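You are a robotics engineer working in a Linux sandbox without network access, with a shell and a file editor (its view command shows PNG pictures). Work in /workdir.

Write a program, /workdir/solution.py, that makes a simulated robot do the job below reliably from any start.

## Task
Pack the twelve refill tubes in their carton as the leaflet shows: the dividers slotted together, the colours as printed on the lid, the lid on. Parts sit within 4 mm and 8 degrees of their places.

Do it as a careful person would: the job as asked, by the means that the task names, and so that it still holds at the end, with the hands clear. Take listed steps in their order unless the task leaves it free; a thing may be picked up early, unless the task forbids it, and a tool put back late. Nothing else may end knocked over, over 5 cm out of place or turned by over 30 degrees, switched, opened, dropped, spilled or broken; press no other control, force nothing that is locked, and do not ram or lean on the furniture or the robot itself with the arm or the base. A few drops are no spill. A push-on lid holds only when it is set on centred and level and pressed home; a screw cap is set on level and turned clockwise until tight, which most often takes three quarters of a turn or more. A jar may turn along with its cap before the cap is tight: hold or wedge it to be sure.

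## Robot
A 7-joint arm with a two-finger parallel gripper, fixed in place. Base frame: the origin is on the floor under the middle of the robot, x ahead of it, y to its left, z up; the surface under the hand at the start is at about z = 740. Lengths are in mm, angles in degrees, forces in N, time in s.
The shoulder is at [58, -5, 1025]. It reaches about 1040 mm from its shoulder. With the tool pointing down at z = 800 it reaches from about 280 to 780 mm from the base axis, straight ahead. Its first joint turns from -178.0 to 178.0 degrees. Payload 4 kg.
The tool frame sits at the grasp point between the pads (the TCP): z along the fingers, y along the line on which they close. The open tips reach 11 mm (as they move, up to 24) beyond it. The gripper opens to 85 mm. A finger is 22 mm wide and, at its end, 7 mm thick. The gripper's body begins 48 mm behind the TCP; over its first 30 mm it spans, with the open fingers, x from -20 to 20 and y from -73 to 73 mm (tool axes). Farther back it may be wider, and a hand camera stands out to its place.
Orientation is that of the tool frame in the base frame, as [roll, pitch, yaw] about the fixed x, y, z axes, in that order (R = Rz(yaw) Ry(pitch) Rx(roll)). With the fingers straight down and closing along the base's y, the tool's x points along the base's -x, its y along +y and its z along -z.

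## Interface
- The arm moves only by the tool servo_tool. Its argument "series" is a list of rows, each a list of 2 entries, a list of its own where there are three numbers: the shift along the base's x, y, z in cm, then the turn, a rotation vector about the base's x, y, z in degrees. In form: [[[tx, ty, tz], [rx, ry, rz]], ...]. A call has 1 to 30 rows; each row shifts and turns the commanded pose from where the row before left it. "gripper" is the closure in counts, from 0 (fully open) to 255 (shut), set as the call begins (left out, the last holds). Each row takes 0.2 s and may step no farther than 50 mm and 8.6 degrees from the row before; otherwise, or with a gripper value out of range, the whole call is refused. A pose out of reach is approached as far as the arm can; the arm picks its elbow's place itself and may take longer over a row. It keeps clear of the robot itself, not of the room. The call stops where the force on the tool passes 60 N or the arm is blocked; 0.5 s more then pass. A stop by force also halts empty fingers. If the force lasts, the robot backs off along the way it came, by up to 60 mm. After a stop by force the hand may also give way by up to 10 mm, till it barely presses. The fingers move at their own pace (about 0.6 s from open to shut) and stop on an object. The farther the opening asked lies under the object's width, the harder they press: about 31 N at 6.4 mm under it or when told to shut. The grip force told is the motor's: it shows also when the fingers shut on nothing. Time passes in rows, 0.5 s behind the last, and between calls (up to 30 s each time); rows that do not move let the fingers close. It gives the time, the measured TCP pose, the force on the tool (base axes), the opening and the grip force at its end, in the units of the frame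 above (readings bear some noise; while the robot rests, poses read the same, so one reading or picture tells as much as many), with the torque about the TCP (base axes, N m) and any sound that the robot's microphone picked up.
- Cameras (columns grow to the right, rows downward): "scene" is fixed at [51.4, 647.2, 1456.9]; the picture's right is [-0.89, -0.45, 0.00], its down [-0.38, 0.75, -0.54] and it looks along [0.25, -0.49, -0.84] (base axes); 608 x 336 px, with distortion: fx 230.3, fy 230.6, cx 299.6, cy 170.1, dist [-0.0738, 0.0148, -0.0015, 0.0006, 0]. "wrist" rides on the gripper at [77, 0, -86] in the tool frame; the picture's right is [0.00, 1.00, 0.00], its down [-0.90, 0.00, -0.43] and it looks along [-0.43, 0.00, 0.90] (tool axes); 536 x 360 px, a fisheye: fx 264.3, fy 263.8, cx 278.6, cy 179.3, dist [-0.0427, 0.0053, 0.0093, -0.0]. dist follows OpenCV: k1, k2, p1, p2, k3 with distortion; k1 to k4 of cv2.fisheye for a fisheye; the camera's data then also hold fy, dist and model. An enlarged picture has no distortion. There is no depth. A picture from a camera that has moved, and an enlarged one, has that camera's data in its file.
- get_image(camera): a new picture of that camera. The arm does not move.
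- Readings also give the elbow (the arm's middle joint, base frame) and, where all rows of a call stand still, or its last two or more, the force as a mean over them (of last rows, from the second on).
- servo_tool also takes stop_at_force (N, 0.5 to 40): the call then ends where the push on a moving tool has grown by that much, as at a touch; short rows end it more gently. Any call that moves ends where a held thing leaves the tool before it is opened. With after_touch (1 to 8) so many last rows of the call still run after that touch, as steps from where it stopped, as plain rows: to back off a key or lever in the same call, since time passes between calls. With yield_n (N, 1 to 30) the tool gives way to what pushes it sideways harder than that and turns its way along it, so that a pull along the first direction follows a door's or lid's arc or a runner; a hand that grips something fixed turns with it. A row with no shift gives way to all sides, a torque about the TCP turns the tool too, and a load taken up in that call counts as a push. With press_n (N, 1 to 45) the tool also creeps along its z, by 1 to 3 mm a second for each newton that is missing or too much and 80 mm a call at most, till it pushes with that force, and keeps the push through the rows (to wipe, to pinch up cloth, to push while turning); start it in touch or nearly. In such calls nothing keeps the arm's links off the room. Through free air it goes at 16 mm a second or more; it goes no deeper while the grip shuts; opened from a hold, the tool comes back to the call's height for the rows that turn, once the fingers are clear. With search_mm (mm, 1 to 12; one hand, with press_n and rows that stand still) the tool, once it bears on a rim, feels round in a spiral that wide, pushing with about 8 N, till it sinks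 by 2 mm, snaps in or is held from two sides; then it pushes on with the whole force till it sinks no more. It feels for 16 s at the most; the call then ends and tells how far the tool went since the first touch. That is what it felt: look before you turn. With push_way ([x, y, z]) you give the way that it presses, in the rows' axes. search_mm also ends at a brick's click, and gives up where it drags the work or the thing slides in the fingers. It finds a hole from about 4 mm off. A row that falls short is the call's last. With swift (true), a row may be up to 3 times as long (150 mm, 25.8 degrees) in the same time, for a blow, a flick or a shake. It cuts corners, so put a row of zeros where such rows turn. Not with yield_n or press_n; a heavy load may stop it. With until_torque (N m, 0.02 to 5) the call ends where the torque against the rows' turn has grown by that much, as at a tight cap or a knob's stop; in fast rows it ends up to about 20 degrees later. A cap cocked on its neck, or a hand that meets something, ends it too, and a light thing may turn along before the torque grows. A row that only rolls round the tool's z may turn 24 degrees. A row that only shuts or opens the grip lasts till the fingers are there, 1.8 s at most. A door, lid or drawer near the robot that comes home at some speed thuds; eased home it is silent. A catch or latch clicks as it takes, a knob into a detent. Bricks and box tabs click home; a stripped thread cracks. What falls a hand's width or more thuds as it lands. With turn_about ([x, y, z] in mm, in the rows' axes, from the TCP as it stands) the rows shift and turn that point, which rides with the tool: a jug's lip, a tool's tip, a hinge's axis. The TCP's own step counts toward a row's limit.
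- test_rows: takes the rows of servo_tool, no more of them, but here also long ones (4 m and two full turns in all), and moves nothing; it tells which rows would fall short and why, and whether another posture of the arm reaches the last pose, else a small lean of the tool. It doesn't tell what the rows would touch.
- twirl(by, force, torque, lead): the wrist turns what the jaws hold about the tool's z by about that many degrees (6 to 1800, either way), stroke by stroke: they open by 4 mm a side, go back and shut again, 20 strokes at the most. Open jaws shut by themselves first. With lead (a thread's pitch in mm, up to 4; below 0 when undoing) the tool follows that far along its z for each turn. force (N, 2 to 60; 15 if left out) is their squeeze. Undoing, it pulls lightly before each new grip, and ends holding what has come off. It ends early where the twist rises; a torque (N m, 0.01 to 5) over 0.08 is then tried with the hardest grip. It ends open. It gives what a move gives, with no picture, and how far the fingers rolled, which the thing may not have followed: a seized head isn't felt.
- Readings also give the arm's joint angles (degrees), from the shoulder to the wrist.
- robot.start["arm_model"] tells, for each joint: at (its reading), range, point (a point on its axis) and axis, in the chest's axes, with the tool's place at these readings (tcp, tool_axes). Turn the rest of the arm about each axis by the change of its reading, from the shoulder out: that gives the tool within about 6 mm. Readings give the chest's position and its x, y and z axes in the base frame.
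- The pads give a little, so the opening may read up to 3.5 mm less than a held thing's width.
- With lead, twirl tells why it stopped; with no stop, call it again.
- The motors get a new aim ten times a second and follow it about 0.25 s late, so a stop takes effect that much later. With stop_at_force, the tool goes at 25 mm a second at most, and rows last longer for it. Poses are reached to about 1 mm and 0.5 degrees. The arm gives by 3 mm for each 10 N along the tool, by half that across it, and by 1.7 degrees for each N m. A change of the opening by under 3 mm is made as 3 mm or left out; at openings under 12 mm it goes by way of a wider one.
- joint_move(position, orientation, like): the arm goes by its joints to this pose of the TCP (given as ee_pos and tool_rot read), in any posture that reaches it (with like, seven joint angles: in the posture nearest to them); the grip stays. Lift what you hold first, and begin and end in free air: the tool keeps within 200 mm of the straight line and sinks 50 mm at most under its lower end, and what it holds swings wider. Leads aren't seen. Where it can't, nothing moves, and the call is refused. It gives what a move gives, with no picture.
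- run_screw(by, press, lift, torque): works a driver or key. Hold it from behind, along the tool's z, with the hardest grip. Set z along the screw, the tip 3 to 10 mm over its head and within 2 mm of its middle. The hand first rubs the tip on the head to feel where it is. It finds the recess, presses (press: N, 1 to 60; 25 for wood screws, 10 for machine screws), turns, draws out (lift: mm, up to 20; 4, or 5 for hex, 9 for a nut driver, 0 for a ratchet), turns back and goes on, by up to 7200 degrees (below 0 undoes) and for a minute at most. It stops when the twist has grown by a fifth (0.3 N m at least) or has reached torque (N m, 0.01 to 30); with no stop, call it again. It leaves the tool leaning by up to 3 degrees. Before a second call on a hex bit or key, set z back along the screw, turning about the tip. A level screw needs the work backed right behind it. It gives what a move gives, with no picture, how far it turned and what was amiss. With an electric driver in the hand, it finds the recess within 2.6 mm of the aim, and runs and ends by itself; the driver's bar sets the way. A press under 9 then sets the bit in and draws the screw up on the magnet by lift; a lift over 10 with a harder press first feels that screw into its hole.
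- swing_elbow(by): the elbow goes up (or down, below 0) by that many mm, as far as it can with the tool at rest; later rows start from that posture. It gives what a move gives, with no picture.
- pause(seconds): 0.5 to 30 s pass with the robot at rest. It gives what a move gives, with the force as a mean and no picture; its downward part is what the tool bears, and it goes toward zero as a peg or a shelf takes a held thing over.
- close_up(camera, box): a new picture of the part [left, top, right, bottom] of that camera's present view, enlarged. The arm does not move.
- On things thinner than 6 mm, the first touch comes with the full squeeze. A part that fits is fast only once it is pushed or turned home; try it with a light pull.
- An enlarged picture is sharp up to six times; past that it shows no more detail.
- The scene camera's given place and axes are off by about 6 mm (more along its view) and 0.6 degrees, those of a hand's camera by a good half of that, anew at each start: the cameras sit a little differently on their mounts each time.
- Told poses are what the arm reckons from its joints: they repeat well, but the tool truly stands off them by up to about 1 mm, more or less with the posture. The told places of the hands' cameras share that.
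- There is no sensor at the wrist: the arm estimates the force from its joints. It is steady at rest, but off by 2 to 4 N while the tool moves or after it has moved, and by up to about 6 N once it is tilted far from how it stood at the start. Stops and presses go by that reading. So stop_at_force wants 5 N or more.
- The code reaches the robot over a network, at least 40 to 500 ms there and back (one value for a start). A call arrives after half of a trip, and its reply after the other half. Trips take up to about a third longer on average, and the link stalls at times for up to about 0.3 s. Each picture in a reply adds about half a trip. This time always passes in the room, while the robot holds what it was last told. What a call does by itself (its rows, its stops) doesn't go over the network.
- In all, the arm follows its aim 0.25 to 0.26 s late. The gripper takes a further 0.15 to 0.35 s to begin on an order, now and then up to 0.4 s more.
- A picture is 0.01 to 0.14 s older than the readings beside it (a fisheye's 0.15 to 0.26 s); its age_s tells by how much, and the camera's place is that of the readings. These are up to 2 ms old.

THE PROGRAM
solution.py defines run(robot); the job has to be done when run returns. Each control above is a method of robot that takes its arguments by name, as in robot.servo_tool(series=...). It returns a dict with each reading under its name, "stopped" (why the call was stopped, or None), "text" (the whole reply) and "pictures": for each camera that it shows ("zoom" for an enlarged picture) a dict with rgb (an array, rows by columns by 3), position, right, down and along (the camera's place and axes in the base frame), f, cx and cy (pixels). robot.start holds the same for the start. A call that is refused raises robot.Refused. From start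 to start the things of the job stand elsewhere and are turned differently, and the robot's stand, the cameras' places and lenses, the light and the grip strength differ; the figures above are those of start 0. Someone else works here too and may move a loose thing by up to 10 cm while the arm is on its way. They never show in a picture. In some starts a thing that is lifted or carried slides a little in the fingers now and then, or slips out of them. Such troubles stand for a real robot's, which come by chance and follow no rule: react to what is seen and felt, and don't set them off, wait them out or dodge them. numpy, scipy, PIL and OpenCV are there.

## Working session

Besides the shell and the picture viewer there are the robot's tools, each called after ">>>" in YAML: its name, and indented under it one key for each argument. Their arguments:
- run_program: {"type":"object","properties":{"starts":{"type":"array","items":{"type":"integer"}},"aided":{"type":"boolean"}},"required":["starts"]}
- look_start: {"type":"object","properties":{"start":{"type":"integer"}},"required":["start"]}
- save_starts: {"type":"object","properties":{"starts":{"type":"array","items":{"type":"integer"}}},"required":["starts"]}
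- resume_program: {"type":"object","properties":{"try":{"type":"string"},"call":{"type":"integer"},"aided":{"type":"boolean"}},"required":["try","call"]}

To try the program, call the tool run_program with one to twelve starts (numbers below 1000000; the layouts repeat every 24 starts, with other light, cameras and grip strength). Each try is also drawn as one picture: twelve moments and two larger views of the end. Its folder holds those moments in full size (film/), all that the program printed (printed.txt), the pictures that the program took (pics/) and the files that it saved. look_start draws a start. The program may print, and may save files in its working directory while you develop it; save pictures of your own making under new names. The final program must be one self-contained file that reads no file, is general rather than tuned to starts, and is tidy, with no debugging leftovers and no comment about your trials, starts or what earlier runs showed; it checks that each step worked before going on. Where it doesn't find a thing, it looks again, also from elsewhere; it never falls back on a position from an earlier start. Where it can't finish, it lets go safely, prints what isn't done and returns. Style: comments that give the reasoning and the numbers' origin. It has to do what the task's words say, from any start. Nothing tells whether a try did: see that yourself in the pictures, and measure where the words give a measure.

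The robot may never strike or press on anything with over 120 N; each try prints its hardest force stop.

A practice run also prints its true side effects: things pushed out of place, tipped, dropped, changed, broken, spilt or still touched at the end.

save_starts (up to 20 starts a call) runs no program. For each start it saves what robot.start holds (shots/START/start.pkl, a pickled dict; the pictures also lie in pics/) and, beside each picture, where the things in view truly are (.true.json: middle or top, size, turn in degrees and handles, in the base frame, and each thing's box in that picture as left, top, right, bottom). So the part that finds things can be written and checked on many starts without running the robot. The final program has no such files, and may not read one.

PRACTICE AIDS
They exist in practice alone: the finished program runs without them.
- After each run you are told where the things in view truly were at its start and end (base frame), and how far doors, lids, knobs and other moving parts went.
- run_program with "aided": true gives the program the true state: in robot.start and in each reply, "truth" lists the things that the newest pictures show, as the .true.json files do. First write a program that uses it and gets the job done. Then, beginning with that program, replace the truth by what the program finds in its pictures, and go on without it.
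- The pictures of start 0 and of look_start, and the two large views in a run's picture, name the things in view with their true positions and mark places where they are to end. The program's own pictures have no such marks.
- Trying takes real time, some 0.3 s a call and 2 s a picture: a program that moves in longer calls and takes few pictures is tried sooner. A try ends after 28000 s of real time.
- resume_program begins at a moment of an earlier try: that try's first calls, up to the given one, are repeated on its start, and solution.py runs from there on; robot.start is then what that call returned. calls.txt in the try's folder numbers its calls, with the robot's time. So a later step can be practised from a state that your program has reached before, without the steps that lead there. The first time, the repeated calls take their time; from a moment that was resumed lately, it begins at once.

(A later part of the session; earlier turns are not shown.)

```bash
cd /workdir; cat src/j_bench.py
```

```text
# ---------------------------------------------------------------- what is on the table, and ways between

class Bench:
    """What is known of the table and the hand's load, and the poses and ways that keep the hand clear."""

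    def __init__(self, reach):
        self.reach, self.table = reach, TABLE
        self.carton, self.leaflet, self.lid = Carton(self), Leaflet(self), Lid(self)
        self.racks = Rack(self, 28.0, 79.0), Rack(self, 71.5, 18.0)
        self.dividers = [Divider(self, self.racks[0], SHORT, k * RACK_PITCH) for k in range(-2, 3)]
        self.dividers.append(Divider(self, self.racks[1], LONG, 0.0))
        self.tubes = [Tube(self, colour) for colour in COLOURS for _ in range(4)]
        self.parts = self.dividers + self.tubes + [self.lid]
        self.bare = self.brink = None
        self.held = self.grip = None
        self.forget_mishaps()

    def forget_mishaps(self):
        """They tell of the present part only: room to add over the carton, grips that failed, places where it stuck."""
        self.headroom, self.misses, self.stuck = 0.0, [], []

    def loose(self, colour=None):
        return [tube for tube in self.tubes if colour in (None, tube.colour) and not tube.packed]

    def packed_at(self, place):
        return any(part.packed and part.place is place for part in self.parts)

    def obstacles(self, *without):
        """Points on all else; a thing that is missed in a picture may yet be where it was."""
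        things = [thing for thing in self.parts + [self.carton, self.leaflet, *self.racks]
                  if thing.pose and not thing.lost and thing not in (self.held, *without)]
        return np.vstack([np.zeros((0, 3))] + [thing.now()(thing.shape) for thing in things])

    def note_mat(self, sights, plan):
        """Its outline, drawn in by 20 mm, and the bare spots in easy reach where something could be set down."""
        mat = plan.mean_under(plan.colour(sights, self.table, "mat"), sheet_of(30, 30), 0) > 0.8
        self.brink = ConvexHull(plan.xy[mat]).equations
        spots = plan.xy[::8, ::8][mat[::8, ::8]]
        self.bare = np.array([(*xy, self.table) for xy in spots if 400 < self.reach.polar(xy)[0] < 600]).reshape(-1, 3)

    def inset(self, points):
        """How far each point is inside that outline."""
        return -(points[..., :2] @ self.brink[:, :2].T + self.brink[:, 2]).max(-1)

    def free_spots(self, part, count=4):
        """The bare spots with most room, up to the 100 mm that a leaning hand needs; near ones first."""
        room = cKDTree(self.obstacles(part)[:, :2]).query(self.bare[:, :2])[0].clip(0, 100)
        spots = []
        for spot in self.bare[np.argsort(np.linalg.norm(self.bare - self.carton.pose.p, axis=1) / 8 - room)]:
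            if len(spots) < count and all(np.linalg.norm(spot - other) > 60 for other in spots):
                spots.append(spot)
        return spots

    def room(self, tool, opening, points):
        """The gap from the points to the hand and to the space between its pads; the fingertips may just
        touch the table."""
        boxes = hand_boxes(opening)
        boxes[[0, 1], 0, 1] *= -1
        near = points[np.linalg.norm(points - tool((0, 0, -90)), axis=1) < 200]
        return min(clearance(boxes, tool, near), lowest(boxes, tool) - self.table + 2)

    def skyline(self, *without):
        """The height of the carton's rim, or of a part that has fallen on it."""
        high = [part for part in self.parts if part.pose and part.pose.p[2] > self.table + RACKED + 3
                and not (part.packed or part.lost) and part not in (self.held, *without)]
        return max([self.table + CARTON[2] + self.headroom] + [part.pose(part.shape)[:, 2].max() for part in high])

    def raised(self, tool, opening, part=None, grip=None):
        """The pose straight above at which the hand passes 18 mm over the skyline, and its load 32 mm,
        as that may slide down by 23."""
        low = lowest(hand_boxes(opening), tool) - 18
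        if part:
            low = min(low, lowest(part.body, tool * grip.inverse()) - 32)
        return tool.shifted(UP * max(self.skyline(part) - low, 0))

    def lifted(self, tool, opening):
        """The same, with what the hand holds now."""
        return self.raised(tool, opening, self.held, self.grip)

    def strain(self, *tools):
        """A cost for postures near the arm's limits, infinite beyond them."""
        cost = 0.0
        for tool in tools:
            if not self.reach.allows(tool):
                return np.inf
            spare, _, twist, bend, roll = self.reach.posture(tool)
            straightness = 0.15 * max(25 - spare, 0) + 0.3 * max(25 - bend, 0)
            cost = max(cost, (roll / 105) ** 4 + (twist / 70) ** 4 + straightness)
        return cost

    def way_in(self, part, pose, grip):
        """Where the hand looks at a part from, where it begins the last stretch, and where it grips."""
        tool = pose * grip
        near = tool.shifted(30 * part.approach(pose, grip))
        return self.raised(near, grip.spread).shifted(UP * part.look_from), near, tool

    def around(self, part):
        """What the hand has to keep clear of when it takes a part; a racked one's grips allow for the rack."""
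        return self.obstacles(part, *[part.rack] if isinstance(part, Divider) and part.racked else [])

    def best_take(self, part, pose, grip, points, limit):
        """From which side to apply a grip, as (cost, grip); (limit, None) if no side costs less."""
        options = []
        for angle in part.turns(pose):
            turned = grip.at(Pose.flat(0, 0, 0, angle) * grip)
            if (pose * turned).R[2, 2] < -0.4 and self.reach.allows(pose * turned):
                way = self.way_in(part, pose, turned)
                missed = sum(np.exp(-apart(way[2], miss) / 30) for miss in self.misses)
                if missed < 2.2 or part.is_ready():     # a fallen one is better moved than tried a fourth time
                    cost = self.strain(*way, self.raised(way[2], grip.width, part, turned)) + 16 * missed
                    options.append((cost, turned, way))
        best = (limit, None)
        for cost, turned, way in sorted(options, key=lambda option: option[0]):
            if cost >= best[0]:
                break
            gap = min(self.room(tool, grip.spread, points) for tool in way[1:])
            cost += 1.5 * max(7 - gap, 0)
            if gap > 0.5 and cost < best[0]:
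                best = (cost, turned)
        return best

    def best_put(self, part, grip, targets, drop, limit=np.inf):
        """How to set a held part on one of the targets, as (cost, the target as the part is turned for it, the
        height over it, `drop` at most, at which the fingers still have room to open)."""
        points, options = self.obstacles(part), []
        for target in targets:
            for turned in (spun(target, angle) for angle in part.turns(target)):
                tool = turned * grip
                if self.reach.allows(tool):
                    options.append((self.strain(tool, self.raised(tool, grip.width, part, grip)), turned))
        best = (limit, None, None)
        for cost, target in sorted(options, key=lambda option: option[0]):
            def fits(height):
                return self.room((target * grip).shifted(UP * height), grip.release, points) > 1.5
            heights = [height for height in np.arange(drop, -0.1, -1) if cost + 0.5 * height < best[0]]
            if heights and fits(heights[0]):
                height = heights[bisect_left(heights, True, key=lambda height: not fits(height)) - 1]
                best = (cost + 0.5 * height, target, height)
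        return best

    def plan(self, part, pose, targets, drop):
        """The grip that serves best both to take the part from a pose and to put it on one of the targets."""
        points = self.around(part) if pose is part.pose else self.obstacles(part)
        least, best = np.inf, None
        for cost, grip in sorted(part.grips(pose), key=lambda option: option[0]):
            if cost >= least:
                break
            taking, turned = self.best_take(part, pose, grip, points, least - cost)
            if turned:
                putting, target, _ = self.best_put(part, part.settled(turned), targets, drop, least - cost - taking)
                if target:
                    least, best = cost + taking + putting, turned
        LOG('plan', part.name, pose, least, best and np.round(lean_and_yaw(best.R)[0]), best and best.p)
        return best

    def rests(self, part):
        """Lists of places to set a part down, each with the drop it allows: first those from which it can be
        packed, then those from which it can be brought to the first, then any."""
        ready, halfway = part.rests()
        yield ready, 1.0
        points = self.obstacles(part)
        yield [pose for pose in halfway
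               if clearance(part.body, pose, points) > -1 and self.plan(part, pose, ready, 1.0)], 9.0
        yield part.asides(), 9.0

    def frees(self, part, shift):
        """Whether the part could be gripped and lifted after a shift. A flat divider may have slid under one that
        overhangs its rack, and would lift that out."""
        pose, points = part.pose.shifted(shift), self.obstacles(part)
        over = [other.pose(other.shape) for other in self.dividers if other.racked and other.pose and other is not part]
        flat = np.ptp(part.corners()[:, 2]) < 8
        if over and flat and clearance(part.body, pose.shifted(UP * 12), np.vstack(over)) < 3:
            return False
        return any(self.best_take(part, pose, grip, points, np.inf)[1] for _, grip in part.grips(pose))

    def best_touch(self, part, shift):
        """The hand's pose with its shut tips on top of a part, and the stroke that it can make from there toward
        the shift; (None, None) if there is none."""
        points, own, boxes, best = self.obstacles(part), part.pose(part.shape), hand_boxes(0), (np.inf, None, None)
        options = [(off + cost, top, *way) for (off, top), (cost, *way) in product(part.tops(), part.strokes(shift))]
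        for cost, top, axes, stroke in sorted(options, key=lambda option: option[0]):
            tool = Grip(Pose(top - axes[:, 2] * tip_reach(0), axes), 0, 0, 0).down_to(top[2])
            if cost >= best[0] or min(self.room(tool.shifted(UP * 12 + by), 0, points) for by in (0, stroke)) < 0:
                continue
            while clearance(boxes, tool, own) < -0.5:
                tool = tool.shifted(UP)
            gap = min(self.room(pose, 0, points) for pose in (tool, tool.shifted(stroke)))
            cost += self.strain(tool, tool.shifted(stroke), self.raised(tool, 0)) + 1.5 * max(7 - gap, 0)
            if gap > 0.5 and cost < best[0]:
                best = (cost, tool, stroke)
        return best[1:]

    def gap_after(self, part, shift, points):
        """The room round a part after a shift; None if it would run into something or come near the table's edge."""
        gaps = [clearance(part.body, part.pose.shifted(share * shift), points) for share in np.linspace(0, 1, 8)]
        centre = part.corners().mean(0)
        if min(gaps) > min(gaps[0], 5) - 2 and self.inset(centre + shift) > min(self.inset(centre), 25) - 1:
            return gaps[-1]
        return None

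    def on_rack(self, part):
        return any(clearance(rack.body, rack.pose, part.pose(part.shape)) < 4 for rack in self.racks if rack.pose)

    def ways_out(self, part):
        """Level shifts to drag a part by: first those that free it, and of them those toward room and easy reach.
        A rack that it touches may come along, and has to stay within 50 mm."""
        points, centre, options = self.obstacles(part), part.corners().mean(0), []
        for length, angle in product((30,) if self.on_rack(part) else (70, 30), range(0, 360, 15)):
            shift = length * heading(self.carton.pose.yaw + angle)
            gap = self.gap_after(part, shift, points)
            if gap is not None:
                stretch = abs(self.reach.polar(centre + shift)[0] - 550)
                options.append((stretch * length / 70 - min(gap, 40) - length, shift))
        shifts = [shift for _, shift in sorted(options, key=lambda option: option[0])]
        yield from (shift for shift in shifts[:12] if self.frees(part, shift))
        yield from shifts

    def best_shove(self, part):
        """Where the shut fingertips begin and end a push on a fallen part; None if there is no room.
        Best is a push that frees it, as by a finger's width past its neighbours; then one that takes it right
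        off what it lies on."""
        points, own, boxes = self.obstacles(part), part.pose(part.shape), hand_boxes(0)
        azimuth, best = self.reach.polar(part.pose.p)[1], (np.inf, None)
        for axis, length in part.pushes():
            way = unit(part.pose.R @ axis * (1, 1, 0))
            end = part.pose(part.body[0].mean(0) - axis * part.body[0, 1])
            if self.gap_after(part, way * length, points) is None:
                continue
            worth = 15 if length > 100 else 0 if self.frees(part, way * length) else 60 - length
            leans = [(0, 0), *product((20, 40), (azimuth, bearing(way) - 90, bearing(way) + 90))]
            for aside, low, yaw, (lean, toward) in product((0, -8, 8, -16, 16), (12, 6, 1), range(0, 360, 90), leans):
                axes = hand_axes(bearing(way) + yaw, lean, toward)
                tips = end + aside * np.cross(UP, way)
                tool = Grip(Pose(tips - axes[:, 2] * tip_reach(0), axes), 0, 0, 0).down_to(end[2] - low)
                strain = self.strain(tool, tool.shifted(way * length), self.raised(tool, 0))
                cost = worth + 0.3 * (abs(aside) + lean - low) + strain
                if cost < best[0] and clearance(boxes, tool, own) < -3:
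                    back = next(by for by in range(100) if clearance(boxes, tool.shifted(-way * by), own) > 0)
                    path = [tool.shifted(way * (by - back)) for by in np.linspace(-6, length, 8)]
                    gap = min(self.room(pose, 0, points) for pose in path)
                    if gap > 1 and cost + max(5 - gap, 0) < best[0]:
                        best = (cost + max(5 - gap, 0), (path[0], path[-1]))
        LOG('shove', part.pose, best[0], *(best[1] or ()))
        return best[1]

    def pouring(self, grip, part):
        """The hand's poses that tip the carton endwise by 135 degrees over a free spot, and that spot; (None, None)
        if there is no room. The hand swings sideways, so that its wrist never comes straight."""
        carton, points, best = self.carton, self.obstacles(self.carton, part), (np.inf, None, None)
        for (rank, spot), by in product(enumerate(self.free_spots(part, 8)), (90, -90, 70, -70, 110, -110)):
            yaw, way = self.reach.polar(spot)[1] + by, []
            for lean in carton.LEAN - np.linspace(0, 135, 21):
                axes = hand_axes(yaw, lean, yaw)
                way.append(self.raised(Pose(spot + axes @ grip.R.T @ grip.p, axes), grip.width, carton, grip))
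            cost = rank + self.strain(*way) + 0.2 * max(100 - self.inset(spot), 0)
            if cost < best[0] and all(self.room(tool, grip.width, points) > 15
                                      and clearance(carton.body, tool * grip.inverse(), points) > 15 for tool in way):
                best = (cost, way, spot)
        LOG('pouring', best[0], best[2])
        return best[1:]

    def gap_to_all(self, opening):
        """A function that gives, for a raised pose of the hand, the gap that it and its load keep to all else."""
        part, grip = self.held, self.grip
        points = self.obstacles(part)
        tall = points[points[:, 2] > self.table + CARTON[2] + 5]

        def gap(tool):
            load = clearance(part.body, tool * grip.inverse(), tall) if part else np.inf
            return min(self.room(tool, opening, points), load)
        return gap

    def outlook(self, radius, azimuth):
        """The hand's pose for a wide view. The camera looks 25 degrees back along the hand; the lean swings it
        outward. Nearer than 380 mm the upper arm would stand upright, where joints 1 and 3 line up; higher, or
        farther to the left, the forearm would meet the post on the robot's stand."""
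        azimuth = np.clip(azimuth, -110, 100)
        lean, height = (np.interp(radius, (380, 540), span) for span in ((0, 35), (280, 320)))
        return Pose(self.reach.point(max(radius, 380), azimuth, self.table + height), hand_axes(azimuth, lean, azimuth))

    def viewpoint(self, sights):
        """A new place near the last sight's from which a side and an end of the carton will show past the load."""
        sight, gap = sights[-1], self.gap_to_all(sights[-1].opening)
        rims = [self.carton.pose(edges.points) for edges in carton_outline()]

        def cost(shift):
            seen = [sight.sees(rim - shift).sum() for rim in rims]
            return np.linalg.norm(shift) / 15 - min(sum(seen[:2]), 50) - 3 * min(max(seen[2:]), 20)

        ticks = range(-180, 181, 30)
        spots = (sight.tool.shifted(shift) for shift in sorted(product(ticks, ticks, (0, 40)), key=cost))
        return next((spot for spot in spots if all(np.linalg.norm(spot.p - s.tool.p) > 50 for s in sights)
                     and self.reach.allows(spot, 3) and gap(spot) > 12), sight.tool)

    def way_across(self, arm, start, end):
        """Poses between two raised ones; drawn in toward the robot where the leaflet is in the way, and higher
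        where a leaning hand would come into line with the forearm."""
        gap = self.gap_to_all(arm.opening)

        def detour(tool, inward, upward):
            radius, azimuth = self.reach.polar(tool.p)
            height = max(tool.p[2], min(tool.p[2] + upward, self.table + 320))
            return Pose(self.reach.point(max(radius - inward, min(radius, 420)), azimuth, height), tool.R)

        wanted, ways = min(15.0, gap(start), gap(end)) - 1, []
        for by in sorted(product((0, 50, 100, 170, 250), (0, 70, 150, 230)), key=sum):
            a, b = detour(start, *by), detour(end, *by)
            poses = [self.lifted(tool, arm.opening) for tool in arm.way(a, b)]
            if any(by):
                poses = arm.way(start, a, arc=False) + poses + arm.way(b, end, arc=False)
            fault = sum(not self.reach.allows(tool, 3) for tool in poses) + max(wanted - min(map(gap, poses)), 0)
            ways.append((fault, poses))
            if not fault:
                break
        if min(w[0] for w in ways): LOG('way fault', [round(float(w[0]), 1) for w in ways])
        return min(ways, key=lambda way: way[0])[1]
```

```bash
cd /workdir; sed -n 1,420p src/i_parts.py
```

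```text
# ---------------------------------------------------------------- grips

SLIDES = (0, 11, 22, 33)    # first guesses at how far a part has slid down the 37 mm long pads


class Grip(Pose):
    """The tool's pose in a part's frame, with the openings at which it holds, comes near and lets go."""

    def __init__(self, pose, width, spread, release):
        super().__init__(pose.p, pose.R)
        self.width, self.spread, self.release = width, spread, release

    def at(self, pose):
        return Grip(pose, self.width, self.spread, self.release)

    def down_to(self, z):
        """Sunk till the hand's lowest corner is at this height of the part."""
        low = min(lowest(hand_boxes(opening), self) for opening in (self.width, self.spread))
        return self.at(self.shifted(UP * (z - low)))


def pinch(at, openings, lean, across=0.0, beyond=0.0):
    """A grip from above that closes along the part's y, with the fingertips `beyond` a point. The hand
    leans by `lean` about that line, and then by `across` about the part's length."""
    axes = turn((across, 0, 0)) @ hand_axes(0, lean)
    return Grip(Pose(at + axes[:, 2] * (beyond - tip_reach(openings[0])), axes), *openings)


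# ---------------------------------------------------------------- the things, as the job knows them

def spun(pose, angle):
    return pose.nudged([0, 0, 0, 0, 0, angle])


def stands(pose):
    return pose.tilt < 10


class Thing:
    """`pose` is where it was last seen and `known` whether it is taken to be there still. In its own
    frame, `shape` is points on it and `body` a box round it."""
    pose = None
    known = packed = lost = False
    fringe = 0.0

    def __init__(self, bench):
        self.bench = bench

    def free(self, pose):
        return FLAT

    def match(self, sights, guess, free=None):
        """Fits it in the three nearest sights; gives what `fit` gives."""
        sights = sorted((s for s in sights if s.sees(guess(self.shape[::5])).mean() > 0.1),
                        key=lambda s: np.linalg.norm(s.pose.p - guess.p))[:3] or sights[:1]
        # The first search spans 5 mm to each side, which is less than the way to any like edge.
        span = np.clip(5 * sights[0].focal[0] / np.linalg.norm(sights[0].pose.p - guess.p), 4, 10)
        pose, agree, visible = fit(sights, self.outline, guess, free or self.free(guess), (span, 4, 2), self.fringe)
        LOG('  fit', self.name, guess.local(pose.p), turn_of(guess.R.T @ pose.R), agree, visible, self.plausible(agree, visible))
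        return pose, agree, visible

    def best_match(self, sights, guesses, free=None):
        return max((self.match(sights, guess, free) for guess in guesses), key=lambda match: match[1].sum())

    def confirm(self, sights, guess, free=None):
        """The pose fitted from a guess; None if the sights do not bear it out."""
        pose, agree, visible = self.match(sights, guess, free)
        return pose if self.plausible(agree, visible) else None

    def has_left(self, sight):
        """Whether a picture from close by, which may show little of it, speaks against its pose."""
        far = np.linalg.norm(self.pose.p - sight.pose.p)
        before = [tube.corners() for tube in self.bench.loose()
                  if tube.known and np.linalg.norm(tube.pose.p - sight.pose.p) < far]
        pose, agree, visible = self.match([sight.without(before)], self.pose)
        if self.plausible(agree, visible):
            return np.linalg.norm(pose.p - self.pose.p) > 4
        return visible.sum() >= 15 and agree.sum() < 0.35 * visible.sum()

    def note(self, pose):
        """Takes a new pose, the same way round as before, or None for 'not there'."""
        self.known = pose is not None
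        if pose:
            self.pose = spun(pose, 180) if self.pose and pose.R[:, 0] @ self.pose.R[:, 0] < 0 else pose
            self.lost = False

    def now(self):
        return self.bench.carton.pose * self.place if self.packed else self.pose

    def corners(self, pose=None, margin=0.0):
        return (pose or self.now())(box_corners(self.body[0, 0] - margin, self.body[0, 1] + margin))

    def covers(self, point):
        return self.pose is not None and bool((np.abs(self.pose.local(point)) < self.body[0, 1])[:2].all())


class Leaflet(Thing):
    shape = (sheet_of(LEAFLET[0] + 5, LEAFLET[1] / 2, 0, 12) + (0, LEAFLET[1] / 2, 0)) @ turn((90 - LEAFLET[2], 0, 0)).T
    body = np.array([[shape.min(0), shape.max(0)]])

    def search(self, sights, plan):
        bench = self.bench
        pose, score = search_leaflet(sights, plan, bench.table, bench.reach.polar(bench.carton.pose.p)[1])
        LOG('search leaflet', pose, score)
        self.note(pose if score > 0.5 else None)


class Rack(Thing):
    """Its frame is level with the tops of its dividers; it is found by them."""

    def __init__(self, bench, half_length, half_width):
        super().__init__(bench)
        self.body = np.array([[(-half_length, -half_width, -RACKED), (half_length, half_width, RACK_HEIGHT - RACKED)]])
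        self.shape = np.vstack([sheet_of(half_length, half_width, RACK_HEIGHT - RACKED, 4),
                                rectangle(half_length, half_width, RACK_HEIGHT / 2 - RACKED)])

    def dividers(self):
        return [divider for divider in self.bench.dividers if divider.rack is self and divider.racked]

    def refresh(self, sights):
        """Brings it up to date, if the sights show it; it is light, and a mishap may have shifted it."""
        if self.pose and any(sight.sees(self.pose(self.shape * (1, 1, 0))).mean() > 0.9 for sight in sights):
            racked = self.dividers()
            for divider in racked:
                divider.note(divider.confirm(sights, divider.pose))
            if not racked:
                plan = Plan(self.pose.p, 200, 1.5)
                on_table = self.bench.inset(plan.xy) > -35
                pose, score = search_rack(sights, plan, self.bench.table, self.body[0, 1, :2], on_table)
                LOG('search rack', pose, score)
                self.note(pose if score > 0.6 else self.pose)
            elif not all(divider.known for divider in racked):
                self.search(sights, Plan(self.pose.p, 250))

    def search(self, sights, plan):
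        """Looks for all the dividers that are left in it at once, which tells them from any other line."""
        bench, racked = self.bench, self.dividers()
        half_length, slots = racked[0].half_length, np.array([d.slot for d in racked])
        others = [(thing.pose, thing.body[0, 1]) for thing in bench.dividers + [bench.carton, bench.lid]
                  if thing.known and not thing.packed and thing not in racked]
        yaws = np.arange(-90, 90, 200 / half_length) + (self.pose.yaw if self.pose else 0)
        guess, score = search_dividers(sights, plan, bench.table, half_length, slots - slots.mean(), yaws, others)
        LOG('search', racked[0].name, guess, score)
        for divider, slot in zip(racked, slots - slots.mean()):
            divider.note(divider.confirm(sights, guess.nudged([0, slot, 0, 0, 0, 0])) if score > 0.3 else None)


class Part(Thing):
    """A thing to be handled. `places` are where its kind goes, in the carton's frame, and `play` how far off
    it can be while in one. The fingers may be made to let go `drop` short of it, and a touch that comes
    earlier than `leeway` means that it has missed. When it falls it ends near one of its `postures`, and
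    no farther off than `strays_by`; it is then believed in from a likeness of `likely` on."""
    place = None
    look_from, strays_by, likely = 10.0, 250.0, 0.3

    def turns(self, pose):
        """The turns about its own z that leave it the same."""
        return (0, 180)

    def settled(self, grip):
        """The grip as it is once the fingers have closed."""
        return grip

    def depth_to_spare(self, grip):
        """How far short of a grip the fingers may be stopped, by something lying beside it, and still take it."""
        return 0.0

    def approach(self, pose, grip):
        """The way from which the hand comes for the last 30 mm."""
        return UP

    def is_ready(self):
        return stands(self.pose)

    def steady(self):
        """Whether it lies so that, if it is missed, it will have been moved and not upset."""
        return False

    def astray(self):
        """Out of its usual place, where it may be in the way or be upset."""
        return not self.is_ready() or self.bench.carton.covers(self.pose.p)

    def rank(self, place):
        """Parts nearest the carton go first, so that none is carried over the others."""
        return np.linalg.norm(self.pose.p - self.bench.carton.pose.p)

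    def off(self, place):
        return np.abs((self.bench.carton.pose * place).local(self.pose.p))

    def sits(self, place):
        return self.known and self.pose.tilt < 3 and (self.off(place) < self.play).all()

    def tops(self):
        """Points that fingertips may rest over to slide it along, each with a cost."""
        return [(0.0, self.pose(self.body[0].mean(0)))]

    def strokes(self, shift):
        """Ways to slide it, as (cost, the hand's axes, the stroke). The hand leans outward for more reach, or
        away from what the part is drawn off."""
        towards = self.bench.reach.polar(self.pose.p)[1], bearing(-shift)
        for yaw, (lean, toward) in product(range(0, 360, 15), [(0, 0), *product(range(10, 61, 10), towards)]):
            yield 0.5 * lean, hand_axes(bearing(shift) + yaw, lean, toward), shift

    def pushes(self):
        """Ways to push it once it has fallen, as (one of its own axes, how far)."""
        return []

    def asides(self):
        """Poses to let go of it in when nothing better can be reached, to be taken anew from where it falls."""
        return []

    def in_hand(self, sight, believed):
        """Where it is in the fingers, if a picture tells that better than the way it was taken."""
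        return None

    def face_shown(self, eyes):
        return 1.0

    def candidates(self, sight, random, count=8000):
        """Strewn on its colour, in and near its postures, on the table and up to the rim's height over it."""
        table, half = self.bench.table, np.ptp(self.body[0], axis=0) / 2
        pixels = np.argwhere(sight.fields[self.colour] * sight.clear > 0.6)[:, ::-1]
        strayed = np.linalg.norm((sight.on_level(pixels, table + 25) - self.pose.p)[:, :2], axis=1)
        pixels = pixels[strayed < self.strays_by]
        if not len(pixels):
            return []
        axes = jolted(random.choice(self.postures, count), random.uniform(0, 360, (count, 1)) * UP)
        axes = jolted(axes, random.normal(0, 20, (count, 3)) * random.integers(0, 2, (count, 1)))
        heights = table + np.abs(axes[:, 2]) @ half + random.uniform(-35, CARTON[2], count).clip(0)
        return zip(sight.on_level(random.choice(pixels, count), heights), axes)

    def lookalikes(self):
        return []

    def at_rest(self, sights, pose):
        """A fallen one's fitted pose, put right where the pictures leave it open."""
        return pose

    def bared(self, sight):
        """A copy of the sight without the things that look like it."""
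        return sight.without([thing.corners(margin=1.0) for thing in self.lookalikes()
                              if thing is not self and thing.pose and not thing.lost])

    def grounded(self, pose, within):
        """On the table or the carton's floor, unless it is higher than that by more than `within`."""
        gap = lowest(self.body, pose) - self.bench.table - FLOOR * self.bench.carton.covers(pose.p)
        return pose.shifted(-UP * gap) if gap < within else pose

    def search_fallen(self, sights, look_round):
        self.search_places(sights)
        if not self.known:
            self.search_anyhow(sights, look_round)

    def search_places(self, sights):
        """It may have fallen into one of the carton's free places."""
        for place in self.places:
            if not self.known and not self.bench.packed_at(place):
                self.note(self.confirm(sights, self.bench.carton.pose * place))

    def search_anyhow(self, sights, look_round):
        """Looks for it in any pose: first in these sights, then from close by."""
        bench = self.bench
        guesses, score = hunt([self.bared(sight) for sight in sights], self, bench.carton)
        LOG('hunt', self.name, *guesses[:1], score)
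        if score < self.likely - 0.05:
            return
        sights = look_round(guesses[0](self.body[0].mean(0)), 45)
        for rack in bench.racks:
            rack.refresh(sights)
        sights = [self.bared(sight) for sight in sights]
        guesses, score = hunt(sights, self, bench.carton)
        LOG('hunt', self.name, *guesses[:1], score)
        if score > self.likely:
            pose, agree, visible = self.best_match(sights, guesses, FREE)
            kept = self.likeness(sights, pose) / score
            LOG('fallen', pose, agree, visible, kept)
            if agree.sum() >= max(30, 0.5 * visible.sum()) and kept > 0.6:
                self.note(self.grounded(self.at_rest(sights, pose), 4))

    def likeness(self, sights, pose):
        return likeness(sights, self, self.bench.carton, pose.p[None], pose.R[None])[0]


class Carton(Part):
    """It is only ever lifted to tip out a divider that the hand cannot get at."""
    name = "carton"
    look_from = 60.0
    LEAN = 40.0                 # of the hand that holds it, so that this ends level when the carton is tipped
    outline = staticmethod(carton_outline)
    body = np.array([[CARTON * (-1, -1, 0), CARTON]])
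    shape = np.vstack([rectangle(RIM[0] + d, RIM[1] + d, CARTON[2], 3) for d in (-1, 1.5)]
                      + [rectangle(*RIM, z, 6) for z in (58, 45, 30, 15)]
                      + [line((-130, v, FLOOR + DIVIDER_HEIGHT), (130, v, FLOOR + DIVIDER_HEIGHT)) for v in (-43, 43)])

    @staticmethod
    def plausible(agree, visible):
        """A side and an end fix it; a rim in front of a lit wall may not show."""
        sharp = agree >= np.maximum(7, 0.5 * visible)
        return agree.sum() >= max(25, 0.55 * visible.sum()) and sharp[:2].any() and sharp[2:].any()

    def search(self, sights, plan):
        """At first the camera is not calibrated, so each sight is tried alone and at any distance. Later a
        divider can pass for an end, so both ends have to show."""
        guess, score = search_carton(sights, plan, self.bench.table)
        LOG('search carton', guess, score)
        if self.pose:
            pose, agree, visible = self.best_match(sights, [self.pose, guess])
            self.note(pose if self.plausible(agree, visible) and agree[2:].min() >= 10 else None)
        elif score > 0.15:
            pose = next(filter(None, (self.confirm([sight], guess, LEVEL) for sight in sights[::-1])), None)
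            self.note(pose and Pose((*pose.p[:2], guess.p[2]), pose.R))

    def has_left(self, sight):
        """From so near the rim may be too dim to trace, but the mat must not show within it."""
        inside = self.pose(sheet_of(*RIM - 8, CARTON[2]))
        mat = sample(sight.fields["mat"], sight.project(inside))[sight.sees(inside)]
        pose = self.confirm([sight], self.pose)
        LOG('has left', len(mat), mat.sum() / max(len(mat), 1))
        return np.linalg.norm(pose.p - self.pose.p) > 4 if pose else mat.sum() > 0.08 * len(mat)

    def stays(self, sights):
        """Whether the packed tubes' caps bear out its pose. They may stand 2.5 mm off their cells' middles."""
        found = [(tube.confirm(sights, tube.now()), tube.now()) for tube in self.bench.tubes]
        offsets = [np.linalg.norm(seen.p - due.p) for seen, due in found if seen]
        return len(offsets) >= 5 and np.median(offsets) < 4

    def hides(self, points, eye):
        """Whether the way from each point to the eye passes a wall before it has risen to the rim."""
        points, eye = self.pose.local(points), self.pose.local(eye)
        rise = (eye - points) * np.maximum(CARTON[2] - points[..., 2:], 0) / np.maximum(eye[2] - points[..., 2:], 1)
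        foot, middle, top = ((np.abs(points + share * rise)[..., :2] < RIM).all(-1) for share in (0, 0.5, 1))
        return (foot != middle) | (foot != top)

    def fills(self, points):
        """Whether each point is within 3 mm of a wall's face, or in a packed divider."""
        local = self.pose.local(points)
        filled = (np.abs((RIM - np.abs(local[..., :2])).min(-1)) < 4.5) & (local[..., 2] < CARTON[2])
        for divider in self.bench.dividers:
            if divider.packed:
                own = divider.place.local(local)
                filled |= ((divider.body[0, 0] - 2 * ACROSS < own) & (own < divider.body[0, 1] + 2 * ACROSS)).all(-1)
        return filled

    def search_fallen(self, sights, look_round):
        """It is of use only upright, as `search` finds it."""

    def steady(self):
        return True

    def turns(self, pose):
        return (0,)

    def grips(self, pose):
        """By a long wall, near the middle, with the tips 3 mm over the grooves."""
        for x, side, yaw in product((0, -25, 25), (-1, 1), (0, 180)):
            grip = pinch((0, 0, 0), Divider.FACES, self.LEAN).down_to(FLOOR + DIVIDER_HEIGHT + 3)
            yield 0.3 * abs(x), grip.at(Pose.flat(x, side * RIM[1], 0, yaw) * grip)

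    def rests(self):
        return [self.pose], []


class Divider(Part):
    """`slot` is its offset across its rack."""
    FACES, EDGES = (DIVIDER_THICKNESS, 17.0, 12.0), (DIVIDER_HEIGHT, 49.0, 46.0)
    SHORT_PLACES = [Pose.flat(u, 0, FLOOR + DIVIDER_HEIGHT, 90) for u in PITCH * np.arange(-2, 3)]
    play = (20, 3, 3)           # the walls fix it lengthwise, and hide its ends
    drop, leeway = 22.0, 30.0   # on a groove's mouth it would stop 40 short
    postures = [turn((tilt, 0, 0)) for tilt in (90, 45, 0)]
    colour = "plate"

    def __init__(self, bench, rack, half_length, slot):
        super().__init__(bench)
        self.rack, self.half_length, self.slot = rack, half_length, slot
        self.body = np.array([[(-half_length, -1.5, -DIVIDER_HEIGHT), (half_length, 1.5, 0)]])
        self.shape = np.vstack([rectangle(half_length, 1.5, z) for z in np.linspace(0, -DIVIDER_HEIGHT, 6)])
        if half_length == SHORT:
            self.name, self.places = "short divider", self.SHORT_PLACES
            self.notches, self.holds = line((0, 0, -3), (0, 0, 3 - NOTCH), 2), (0, -20, 20)
        else:
            self.name, self.places, self.look_from = "long divider", [Pose(UP * (FLOOR + DIVIDER_HEIGHT))], 60.0
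            self.notches = np.vstack([line((u, 0, 3 - DIVIDER_HEIGHT), (u, 0, -3 - NOTCH), 2)
                                      for u in PITCH * np.arange(-2, 3)])
            self.holds = PITCH * np.array([-0.5, 0.5, -1.5, 1.5])

    def outline(self, sight, pose):
        """In the carton the walls hide the ends."""
        if pose.tilt > 0.1:
            return plate_outline(self.half_length, sight, pose, self.bench.carton)
        return divider_outline(self.half_length)[:2 if self.bench.carton.covers(pose.p) else 4]

    def confirm(self, sights, guess, free=None):
        """An end that is not found may lie beyond the search, and the other be a false one; so it is tried shifted."""
        match = self.match(sights, guess, free)
        if self.plausible(*match[1:]) and (match[1][2:] < 0.5 * match[2][2:]).any():
            match = self.best_match(sights, [match[0].nudged([x, 0, 0, 0, 0, 0]) for x in (0, -6, 6, -12, 12)], free)
        return match[0] if self.plausible(*match[1:]) else None

    @staticmethod
    def plausible(agree, visible):
        return agree[:2].sum() >= max(12, 0.6 * visible[:2].sum()) and (agree[2:].sum() >= 3 or visible[2:].sum() < 5)

    @property
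    def racked(self):
        """Unless it has been taken out, or was seen elsewhere."""
        if self.packed or self.lost or self is self.bench.held:
            return False
        return not self.pose or self.is_ready() and abs(self.pose.p[2] - self.bench.table - RACKED) < 3

    def note(self, pose):
        """One in its rack tells where that is, unless it has fallen in, maybe into another slot."""
        fell = self.lost
        super().note(pose)
        if pose and self.racked:
            if self.rack.pose and self.pose.R[:, 0] @ self.rack.pose.R[:, 0] < 0:
                self.pose = spun(self.pose, 180)
            if fell:
                self.slot = RACK_PITCH * round(self.rack.pose.local(self.pose.p)[1] / RACK_PITCH)
```

```bash
cd /workdir; sed -n 420,820p src/i_parts.py
```

```text
                self.slot = RACK_PITCH * round(self.rack.pose.local(self.pose.p)[1] / RACK_PITCH)
            else:
                self.rack.note(self.pose.nudged([0, -self.slot, 0, 0, 0, 0]))

    def in_slot(self):
        return self.rack.pose.nudged([0, self.slot, 0, 0, 0, 0])

    def is_ready(self):
        return self.pose.tilt < 0.1

    def steady(self):
        return self.racked

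    def astray(self):
        return not self.racked

    def search(self, sights, plan):
        """The edge of one that lies looks like the top of one that stands; after a fall its face has to show too."""
        if self.racked:
            self.rack.search(sights, plan)
            return
        pose = self.confirm(sights, self.in_slot() if self.lost else self.pose)
        self.note(None if pose and self.lost and self.likeness([self.bared(s) for s in sights], pose) < 0.3 else pose)

    def search_fallen(self, sights, look_round):
        """In a groove its face hardly shows, so it is only taken to be there if it is seen nowhere else."""
        self.search_anyhow(sights, look_round)
        self.search_places(sights)

    def lookalikes(self):
        """Tubes too, as they may stand in front of it; packed dividers show only thin edges."""
        return [part for part in self.bench.parts if not part.packed] + [self.bench.leaflet]

    def bared(self, sight):
        """In front of the carton it shows only by its hue, which is 0.06 to 0.15 yellower than the walls'."""
        card, hue = sight.fields["card"], sight.fields["hue"]
        carton = sight.clear - sight.without([self.bench.carton.corners()]).clear
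        walls = np.percentile(np.append(hue[carton * card > 0.5], 0.5), 40)
        share = np.maximum(1 - carton, ramp(hue - walls, 0.03, 0.08))
        sight = super().bared(sight)
        sight.fields = {**sight.fields, "plate": share * card, "lit plate": share * sight.fields["lit card"]}
        return sight

    def probes(self, eyes):
        """Card inside its border, and none 3.5 mm beside that as each eye sees it, even edge on."""
        inside, outside = [], []
        for points, along, out in borders(self.half_length, self.half_length / 4):
            beside = unit(np.cross(along, eyes - points))
            inside.append(points - 3 * out)
            outside.append(points + 3.5 * beside * np.sign(beside @ out)[..., None])
        return [("plate", np.vstack(inside), 0.55), ("plate", np.concatenate(outside, -2), -0.45)]

    def face_shown(self, eyes):
        return np.abs(unit(eyes - self.body[0].mean(0))[:, 0, 1]) + 0.02

    def at_rest(self, sights, pose):
        """Upright if it nearly is, for it does not turn over and stand. Else turned so that the notches are
        where they show; and flat if it nearly is or that fits about as well, since the pictures tell its slope
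        to about 10 degrees only."""
        ways = pose, pose.nudged([0, 0, -DIVIDER_HEIGHT, 0, 180, 0])
        if min(way.tilt for way in ways) < 7:
            pose = min(ways, key=lambda way: way.tilt)
            upright, racked = Pose.flat(*pose.p, pose.yaw), self.bench.table + RACKED
            return Pose.flat(*pose.p[:2], racked, pose.yaw) if abs(pose.p[2] - racked) < 4 else upright
        notches = np.vstack([way(self.notches) for way in ways])
        pose = min(ways, key=lambda way: sum(sample(s.fields["lit plate"], s.project(way(self.notches))).sum()
                                             for s in sights if s.sees(notches).mean() > 0.7))
        middle = self.body[0].mean(0)
        axes = aligning(pose.R[:, 1] * np.sign(pose.R[2, 1]), UP) @ pose.R
        flat, agree, _ = self.match(sights, self.grounded(Pose(pose(middle) - axes @ middle, axes), 8))
        level = abs(pose.R[2, 1]) > np.cos(np.radians(12))
        return flat if level or agree.sum() > 0.85 * self.match(sights, pose, FREE)[1].sum() else pose

    def grips(self, pose):
        """By the faces, as deep as the rack allows, for it may slide, or less deep where another lies against
        it; the long one over a cell, between two notches."""
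        if pose.tilt > 0.1:
            yield from self.odd_grips
            return
        for x, lean, across in product(self.holds, range(-40, 41, 8), range(-9, 10, 3)):
            grip = pinch((x, 0, 0), self.FACES, lean, across)
            for shy in (0, 6, 13, 20) if abs(lean) <= 16 and not across else (0,):
                cost = 0.2 * abs(lean) + 4 * abs(across) + 0.15 * abs(x) + 1.5 * shy
                yield cost, grip.down_to(RACK_HEIGHT - RACKED + 0.5 + shy)

    @cached_property
    def odd_grips(self):
        """One that leans is taken by its faces, from any side where it stands out, with the tips 5 mm or more
        inside its border; one that lies, by its long edges, beside the notches. Where the tips cannot pass its
        lower face, flat ones would climb over the 3 mm edge; so the hand leans, and takes it with their corners."""
        grips, length, ends = [], self.half_length, (13 - self.half_length, self.half_length - 13)
        entries = [*product((0, *ends), (0, -DIVIDER_HEIGHT)),
                   *product((-length, length), DIVIDER_HEIGHT * np.array([0, -0.5, -1]))]
        for (x, z), lean, depth in product(entries, range(-180, 180, 20), (22, 14, 8)):
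            entry = Pose((x, 0, z), turn((0, lean, 0)))
            if (np.abs(entry(-UP * depth) - self.body[0].mean(0)) < (length - 5, 1, DIVIDER_HEIGHT / 2 - 5)).all():
                for across in (0, -10, 10, -20, 20):
                    grip = pinch(-UP * depth, (DIVIDER_THICKNESS, 17.0 + abs(across) / 2, 12.0), 0, across)
                    grips.append((0.15 * abs(lean) + 0.3 * abs(across) + 22 - depth, grip.at(entry * grip)))
        face = Pose((0, 0, -DIVIDER_HEIGHT / 2), turn((-90, 0, 0)))
        for x, yaw in product([x for x in (*self.holds, *ends) if x], (0, 180)):
            edgewise = [(0.3 * abs(lean) + 0.5 * abs(across),
                         pinch((x, 0, 0), self.EDGES, lean, across, 6.5 + 20 * np.tan(np.radians(abs(across)))))
                        for lean, across in product((0, -20, 20, -40, 40), (0, -15, 15))]
            edgewise += [(15 + 0.8 * abs(abs(lean) - 45), pinch((x, 0, 0), self.EDGES, lean).down_to(-2.0))
                         for lean in (-45, 45, -35, 35, -25, 25)]
            grips += [(cost + 4 * abs(x) / length, grip.at(spun(face, yaw) * grip)) for cost, grip in edgewise]
        return [(cost, grip) for cost, grip in grips if clearance(hand_boxes(grip.width)[8:], grip, self.shape) > 3]

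    def tops(self):
        spots = product((0, -self.half_length / 2, self.half_length / 2), (0, -10, 10, -20, 20))
        return [(0.2 * abs(x) + 0.3 * abs(z), self.pose((x, 0, z - DIVIDER_HEIGHT / 2))) for x, z in spots]

    def pushes(self):
        return product((-ALONG, ALONG), (15, 27, 110))

    def settled(self, grip):
        """Held by the faces, it lines up with the pads, however they stood."""
        if grip.width > DIVIDER_THICKNESS:
            return grip
        axes = aligning(grip.R[:, 1] * np.sign(grip.R[1, 1]), ACROSS) @ grip.R
        tips = grip(UP * tip_reach(grip.width)) * (1, 0, 1)
        return grip.at(Pose(tips - axes[:, 2] * tip_reach(grip.width), axes))

    def depth_to_spare(self, grip):
        """Stopped by its top edge, they would be the whole depth short."""
        return -lowest(hand_boxes(grip.width), grip) - 10 if self.is_ready() else 0.0

    def approach(self, pose, grip):
        """Straight up out of a slot; else along the fingers, and in its own plane if they take it by the faces."""
        if pose.tilt < 0.1:
            return UP
        return -pose.R @ unit(grip.R[:, 2] * (1, grip.width > DIVIDER_THICKNESS, 1))

    def clear_of_all(self, poses):
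        points = self.bench.obstacles(self)
        return [pose for pose in poses
                if clearance(self.body, pose, points) > 20 and self.bench.inset(self.corners(pose)).min() > 0]

    def asides(self):
        """Flat, or with one edge on the table and leaning so far that it falls flat."""
        poses = []
        for spot, yaw, (slope, roll) in product(self.bench.free_spots(self, 3), range(0, 360, 45),
                                                [(0, 0), *product([55], range(0, 360, 45))]):
            axes = turn((0, 0, yaw)) @ turn((90 - slope, 0, 0)) @ turn((0, roll, 0))
            poses.append(self.grounded(Pose(spot - axes @ self.body[0].mean(0), axes), np.inf))
        return self.clear_of_all(poses)

    def rests(self):
        """Standing on its edge where there is room, else in its slot; and, on the way there from lying flat,
        leaning at 45 degrees on a rack and past its corner."""
        bench, slope, props = self.bench, 45.0, []
        stood = self.clear_of_all(Pose.flat(*spot[:2], bench.table + DIVIDER_HEIGHT, yaw)
                                  for spot, yaw in product(bench.free_spots(self, 10), range(0, 180, 30)))
        for rack, side, end in product(bench.racks, (0, 90, 180, 270), (-1, 1)):
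            along, out = np.abs(rack.body[0, 1] @ turn((0, 0, side)))[:2]
            if rack.known and along > self.half_length / 2:
                x = end * max(along + 36 - self.half_length, 0)
                edge = spun(rack.pose, side).nudged([x, out, RACK_HEIGHT - RACKED, 90 - slope, 0, 0])
                props.append(edge.nudged([0, 1.5, DIVIDER_HEIGHT - RACK_HEIGHT / np.sin(np.radians(slope)), 0, 0, 0]))
        return stood[:15] or [self.in_slot()], [pose for pose in props if bench.inset(self.corners(pose)).min() > -15]


class Tube(Part):
    play = (9, 9, 3)
    drop, leeway = 34.0, 36.0   # on the dividers it would stop 40 short
    fringe = 0.7                # blur mixes its colour with the ground's, so the mask ends up to a pixel early
    postures, strays_by = [turn((0, 90, 0))], np.inf
    body = np.array([[(-TUBE_RADIUS, -TUBE_RADIUS, -TUBE_HEIGHT / 2), (TUBE_RADIUS, TUBE_RADIUS, TUBE_HEIGHT / 2)]])
    shape = np.vstack([ring(TUBE_RADIUS, 32) + UP * z for z in (30, 18, 6, -6, -18, -30)] + [ring(8, 8) + UP * 30])
    places = [Pose((dot[0], np.sign(dot[1]) * ROW, FLOOR + TUBE_HEIGHT / 2)) for dot in lid_dots()]

    def __init__(self, bench, colour):
        super().__init__(bench)
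        self.colour, self.name = colour, colour + " tube"

    def free(self, pose):
        return UPRIGHT if stands(pose) else FLAT

    def outline(self, sight, pose):
        """In a cell only the cap shows."""
        carton = self.bench.carton
        in_cell = stands(pose) and carton.covers(pose.p) and pose.p[2] < carton.pose.p[2] + TUBE_HEIGHT
        return tube_outline(self.colour, sight, pose)[:1 if in_cell else 3]

    @staticmethod
    def plausible(agree, visible):
        """Glare may hide the cap's edge, and another tube the foot."""
        if agree[1:].sum() >= max(20, 0.85 * visible[1:].sum()):
            return True
        return agree.sum() >= max(8, 0.5 * visible.sum()) and agree[0] >= 0.25 * visible[0]

    def search(self, sights, plan):
        """Brings all loose tubes of this colour up to date, as far as the sights show the plan's square."""
        bench = self.bench
        tubes = [tube for tube in bench.loose(self.colour) if tube is not bench.held]
        # The lid's dots and a lying tube can look like a standing one.
        blinds = [bench.carton, bench.lid]
        lying = [tube.pose.p for tube in tubes if tube.known and not stands(tube.pose)]
        found = [self.confirm(sights, guess) for guess in search_tubes(sights, plan, bench.table, self.colour)
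                 if not any(thing.known and thing.covers(guess.p) for thing in blinds)
                 and all(np.linalg.norm(guess.p - p) > 45 for p in lying)]
        found, unseen = [pose for pose in found if pose], []
        for tube in tubes:
            same = [pose for pose in found if tube.known and np.linalg.norm(pose.p - tube.pose.p) < 20]
            found = [pose for pose in found if pose not in same]
            if same:
                tube.note(same[0])
                continue
            if tube.known and plan.covers(tube.pose.p) and any(s.sees(tube.pose(tube.shape)).all() for s in sights):
                seen = tube.confirm(sights, tube.pose)
                tube.note(seen)
                if seen:
                    continue
            unseen.append(tube)
        # A tube more than expected is one that was lost, or else one that came here from out of sight.
        for pose in found:
            if unseen:
                tube = min(unseen, key=lambda t: (t.known, np.linalg.norm(t.pose.p - pose.p) if t.pose else 500))
                if tube.lost and not tube.surely_stands(sights, pose):
                    continue
                if not tube.known or np.linalg.norm(tube.pose.p - pose.p) < 130:
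                    tube.note(pose)
                    unseen.remove(tube)

    def surely_stands(self, sights, pose):
        """One that fell may lean on something with its cap where a standing one's would be; its foot tells."""
        _, agree, visible = self.match(sights, pose)
        return agree[1:].sum() >= max(10, 0.7 * visible[1:].sum())

    def in_hand(self, sight, believed):
        """Only after a clear slide, and only if both cap and foot show: one alone leaves its distance open."""
        pose, agree, _ = self.best_match([sight], [believed.shifted(-UP * slide) for slide in SLIDES], SHIFT)
        return pose if agree[0] >= 4 and agree[1:2].sum() >= 8 and np.linalg.norm(pose.p - believed.p) > 7 else None

    def note(self, pose):
        """How a standing one is turned does not matter."""
        super().note(Pose(pose.p) if pose and stands(pose) else pose)

    def lookalikes(self):
        return [tube for tube in self.bench.tubes if tube.colour == self.colour] + [self.bench.lid, self.bench.leaflet]

    def probes(self, eyes):
        """The pale base tells its foot from its cap."""
        coloured = np.vstack([ring(12, 6) + UP * z for z in (-19, -4, 11, 26)])
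        return [(self.colour, coloured, 0.77), ("base", ring(9, 6) - UP * 27, 0.23)]

    def at_rest(self, sights, pose):
        """With its y level, so that the fingers close level too."""
        y = unit(np.cross(UP, pose.R[:, 2]) + 1e-6)
        return Pose(pose.p, np.column_stack([np.cross(y, pose.R[:, 2]), y, pose.R[:, 2]]))

    def turns(self, pose):
        return range(0, 360, 10) if stands(pose) or pose.tilt > 170 else (0, 180)

    def grips(self, pose):
        """Deep, for it may slide by 23 mm; by the cap alone where there is no room for that. A lying one is
        taken with the hand leaning toward its cap, so that it can be stood up with a lean the other way; one
        that is upside down is taken from its foot, to be laid down."""
        width = 2 * TUBE_RADIUS
        if stands(pose):
            for depth, lean in product((28, 18, 11, 6), range(0, 51, 10)):
                grip = pinch(UP * (TUBE_HEIGHT / 2 - depth), (width, 48.0 if depth > 11 else 37.0, 36.5), lean)
                yield 0.3 * lean + 28 - depth, grip
        else:
            for z, lean, spread in product((0, 12, -12), range(-180, 180, 10), (48.0, 38.0)):
                grip = pinch(UP * z, (width, spread, 40.0), lean, 0, 6)
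                yield 0.2 * abs(abs(lean) - 45) + 0.2 * abs(z) + 0.5 * (48 - spread), grip

    def settled(self, grip):
        """Held from its foot, it is taken to be turned so that the fingers will close level when it lies."""
        square = wrap(90 - bearing(grip.R[:, 1]), 180) if grip.R[2, 2] > 0 else 0
        return grip.at(Pose.flat(0, 0, 0, square) * grip)

    def rank(self, place):
        """Far ones are held askew, which the carton's middle leaves more room for than its ends."""
        return self.bench.reach.polar(self.pose.p)[0] * (1 if abs(place.p[0]) > 2.2 * PITCH else -1)

    def tops(self):
        return [(0.0, self.pose.p + UP * (TUBE_HEIGHT / 2 if stands(self.pose) else TUBE_RADIUS))]

    def strokes(self, shift):
        """A standing one tips over unless the fingers bear on the trailing side of its cap. So their width lies
        along the stroke and leans by 3 degrees into it; any lean for reach goes across it."""
        if not stands(self.pose):
            yield from super().strokes(shift)
            return
        for aside, across, flip in product(range(-48, 49, 12), range(-15, 16, 3), (0, 180)):
            way = bearing(shift) + aside
            axes = turn(across * heading(way)) @ hand_axes(way + flip, 3, way)
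            yield 0.5 * abs(aside) + abs(across), axes, heading(way) * (shift @ heading(way))

    def rests(self):
        """Standing on a free spot; and, on the way there, lying with the cap toward the robot."""
        spots = self.bench.free_spots(self)
        return ([Pose(spot + UP * TUBE_HEIGHT / 2) for spot in spots],
                [Pose(spot + UP * TUBE_RADIUS, turn((0, 0, self.bench.reach.polar(spot)[1] + by)) @ self.postures[0])
                 for spot, by in product(spots, (180, 135, -135))])


class Lid(Part):
    name = "lid"
    play = (4, 4, 2.5)
    drop, leeway = 0.0, 14.0    # on the rim it would stop 24 short
    look_from = 25.0
    likely = 0.15               # nothing else has its print, and leaning away it shows little of that
    outline = staticmethod(lid_outline)
    body = np.array([[(-LID[0], -LID[1], -LID[2]), (LID[0], LID[1], 0)]])
    shape = np.vstack([sheet_of(*LID[:2], 0, 8), rectangle(*LID[:2], -14), sheet_of(*BAR[:2], BAR[2], 4)])
    places = [Pose(UP * (CARTON[2] + 2.5))]
    colours = home = None
    pressed = False

    @staticmethod
    def plausible(agree, visible):
        """Shifted by one dot it would match as well, but for the dots at one end."""
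        shown = np.flatnonzero(visible >= 8)
        return agree.sum() >= max(30, 0.6 * visible.sum()) and (agree[shown] < 0.25 * visible[shown]).sum() < 2

    def free(self, pose):
        return FLAT if pose.tilt < 0.01 else FREE

    def search(self, sights, plan):
        """Flat on the table, unless it has fallen: then it may lie on something."""
        if not self.lost:
            guess, score = search_lid(sights, plan, self.bench.table + LID[2], np.arange(0, 180, 4))
            LOG('search lid', guess, score)
            pose = self.confirm(sights, guess) if score > 0.4 else None
            self.colours = self.colours or pose and read_lid(sights, pose)
            self.note(self.colours and pose)
            self.home = self.pose if self.known else self.home

    def is_ready(self):
        return True

    def steady(self):
        return self.pose.tilt < 0.01

    def sits(self, place):
        return self.pressed and super().sits(place)

    def approach(self, pose, grip):
        return pose.R[:, 2]

    def tops(self):
        """Beside the handle, on the robot's side."""
        spots = self.pose([(0, -42, 0), (0, 42, 0), (-90, 0, 0), (90, 0, 0)])
        return [(0.0, min(spots, key=lambda spot: self.bench.reach.polar(spot)[0]))]

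    def pushes(self):
        """Downhill, off what it leans on."""
        return [(axis, 45) for axis in (ALONG, -ALONG, ACROSS, -ACROSS) if self.pose.R[2] @ axis < -0.15]

    def in_hand(self, sight, believed):
        """It may have slid, and its bar may have turned square with pads that leaned."""
        closing = believed.R.T @ sight.tool.R[:, 1]
        bar = Pose(UP * (BAR[2] - 5))
        square = believed * bar.nudged([0, 0, 0, np.degrees(np.arctan(closing[2] / closing[1])), 0, 0]) * bar.inverse()
        guesses = [pose.shifted(-UP * slide) for pose in (believed, square) for slide in SLIDES[:3]]
        pose, agree, visible = self.best_match([sight], guesses, FREE)
        return pose if self.plausible(agree, visible) else None

    def candidates(self, sight, random, count=30):
        """Three spots, each taken for one of the four dots of its colour, fix a pose."""
        spots, dots, camera = printed_dots(sight), lid_dots(), sight.pose
        for _ in range(count if len(spots) >= 3 else 0):
            colours, rays = zip(*(spots[k] for k in random.permutation(len(spots))[:3]))
            marks = np.array([ray[:2] / ray[2] for ray in rays])
            for points in product(*(dots[np.array(self.colours) == colour] for colour in colours)):
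                _, turns, shifts = cv2.solveP3P(np.array(points), marks, np.eye(3), None, cv2.SOLVEPNP_AP3P)
                for vector, shift in zip(turns, shifts):
                    pose = camera * Pose(shift.ravel(), turn(np.degrees(vector.ravel())))
                    if pose.R[2, 2] > 0.2 and 0 < pose.p[2] - self.bench.table < 150:
                        yield pose(self.body[0].mean(0)), pose.R

    def probes(self, eyes):
        """The white squares tell its dots from the packed tubes' caps."""
        return [("dot", np.vstack([dot + ring(8, 3) for dot in lid_dots()]), 0.55),
                ("white", np.vstack([dot + ring(21, 8)[1::4] for dot in lid_dots()]), 0.45)]

    def turns(self, pose):
        """Either way round only if the print reads the same both ways."""
        return (0, 180) if self.colours == self.colours[::-1] else (0,)

    def grips(self, pose):
        """Across the handle's bar, with the tips 2 mm over the lid."""
        yaws = {0, 180} - set(self.turns(pose)[1:])
        for x, yaw, lean, across in product((0, -20, 20), yaws, range(-40, 41, 10), range(-35, 36, 7)):
            grip = pinch((x, 0, 0), (2 * BAR[1], 34.0, 30.0), lean, across).down_to(2.0)
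            # Leaning across, the pads are to be centred on the bar, not their tips.
            off = grip.p[1] + grip.R[1, 2] * (BAR[2] - 5 - grip.p[2]) / grip.R[2, 2]
            centred = grip.at(Pose.flat(0, 0, 0, yaw) * grip.shifted((0, -off, 0)))
            yield 0.2 * abs(lean) + 0.6 * abs(across) + 0.2 * abs(x), centred

    def rests(self):
        return [self.home], []
```

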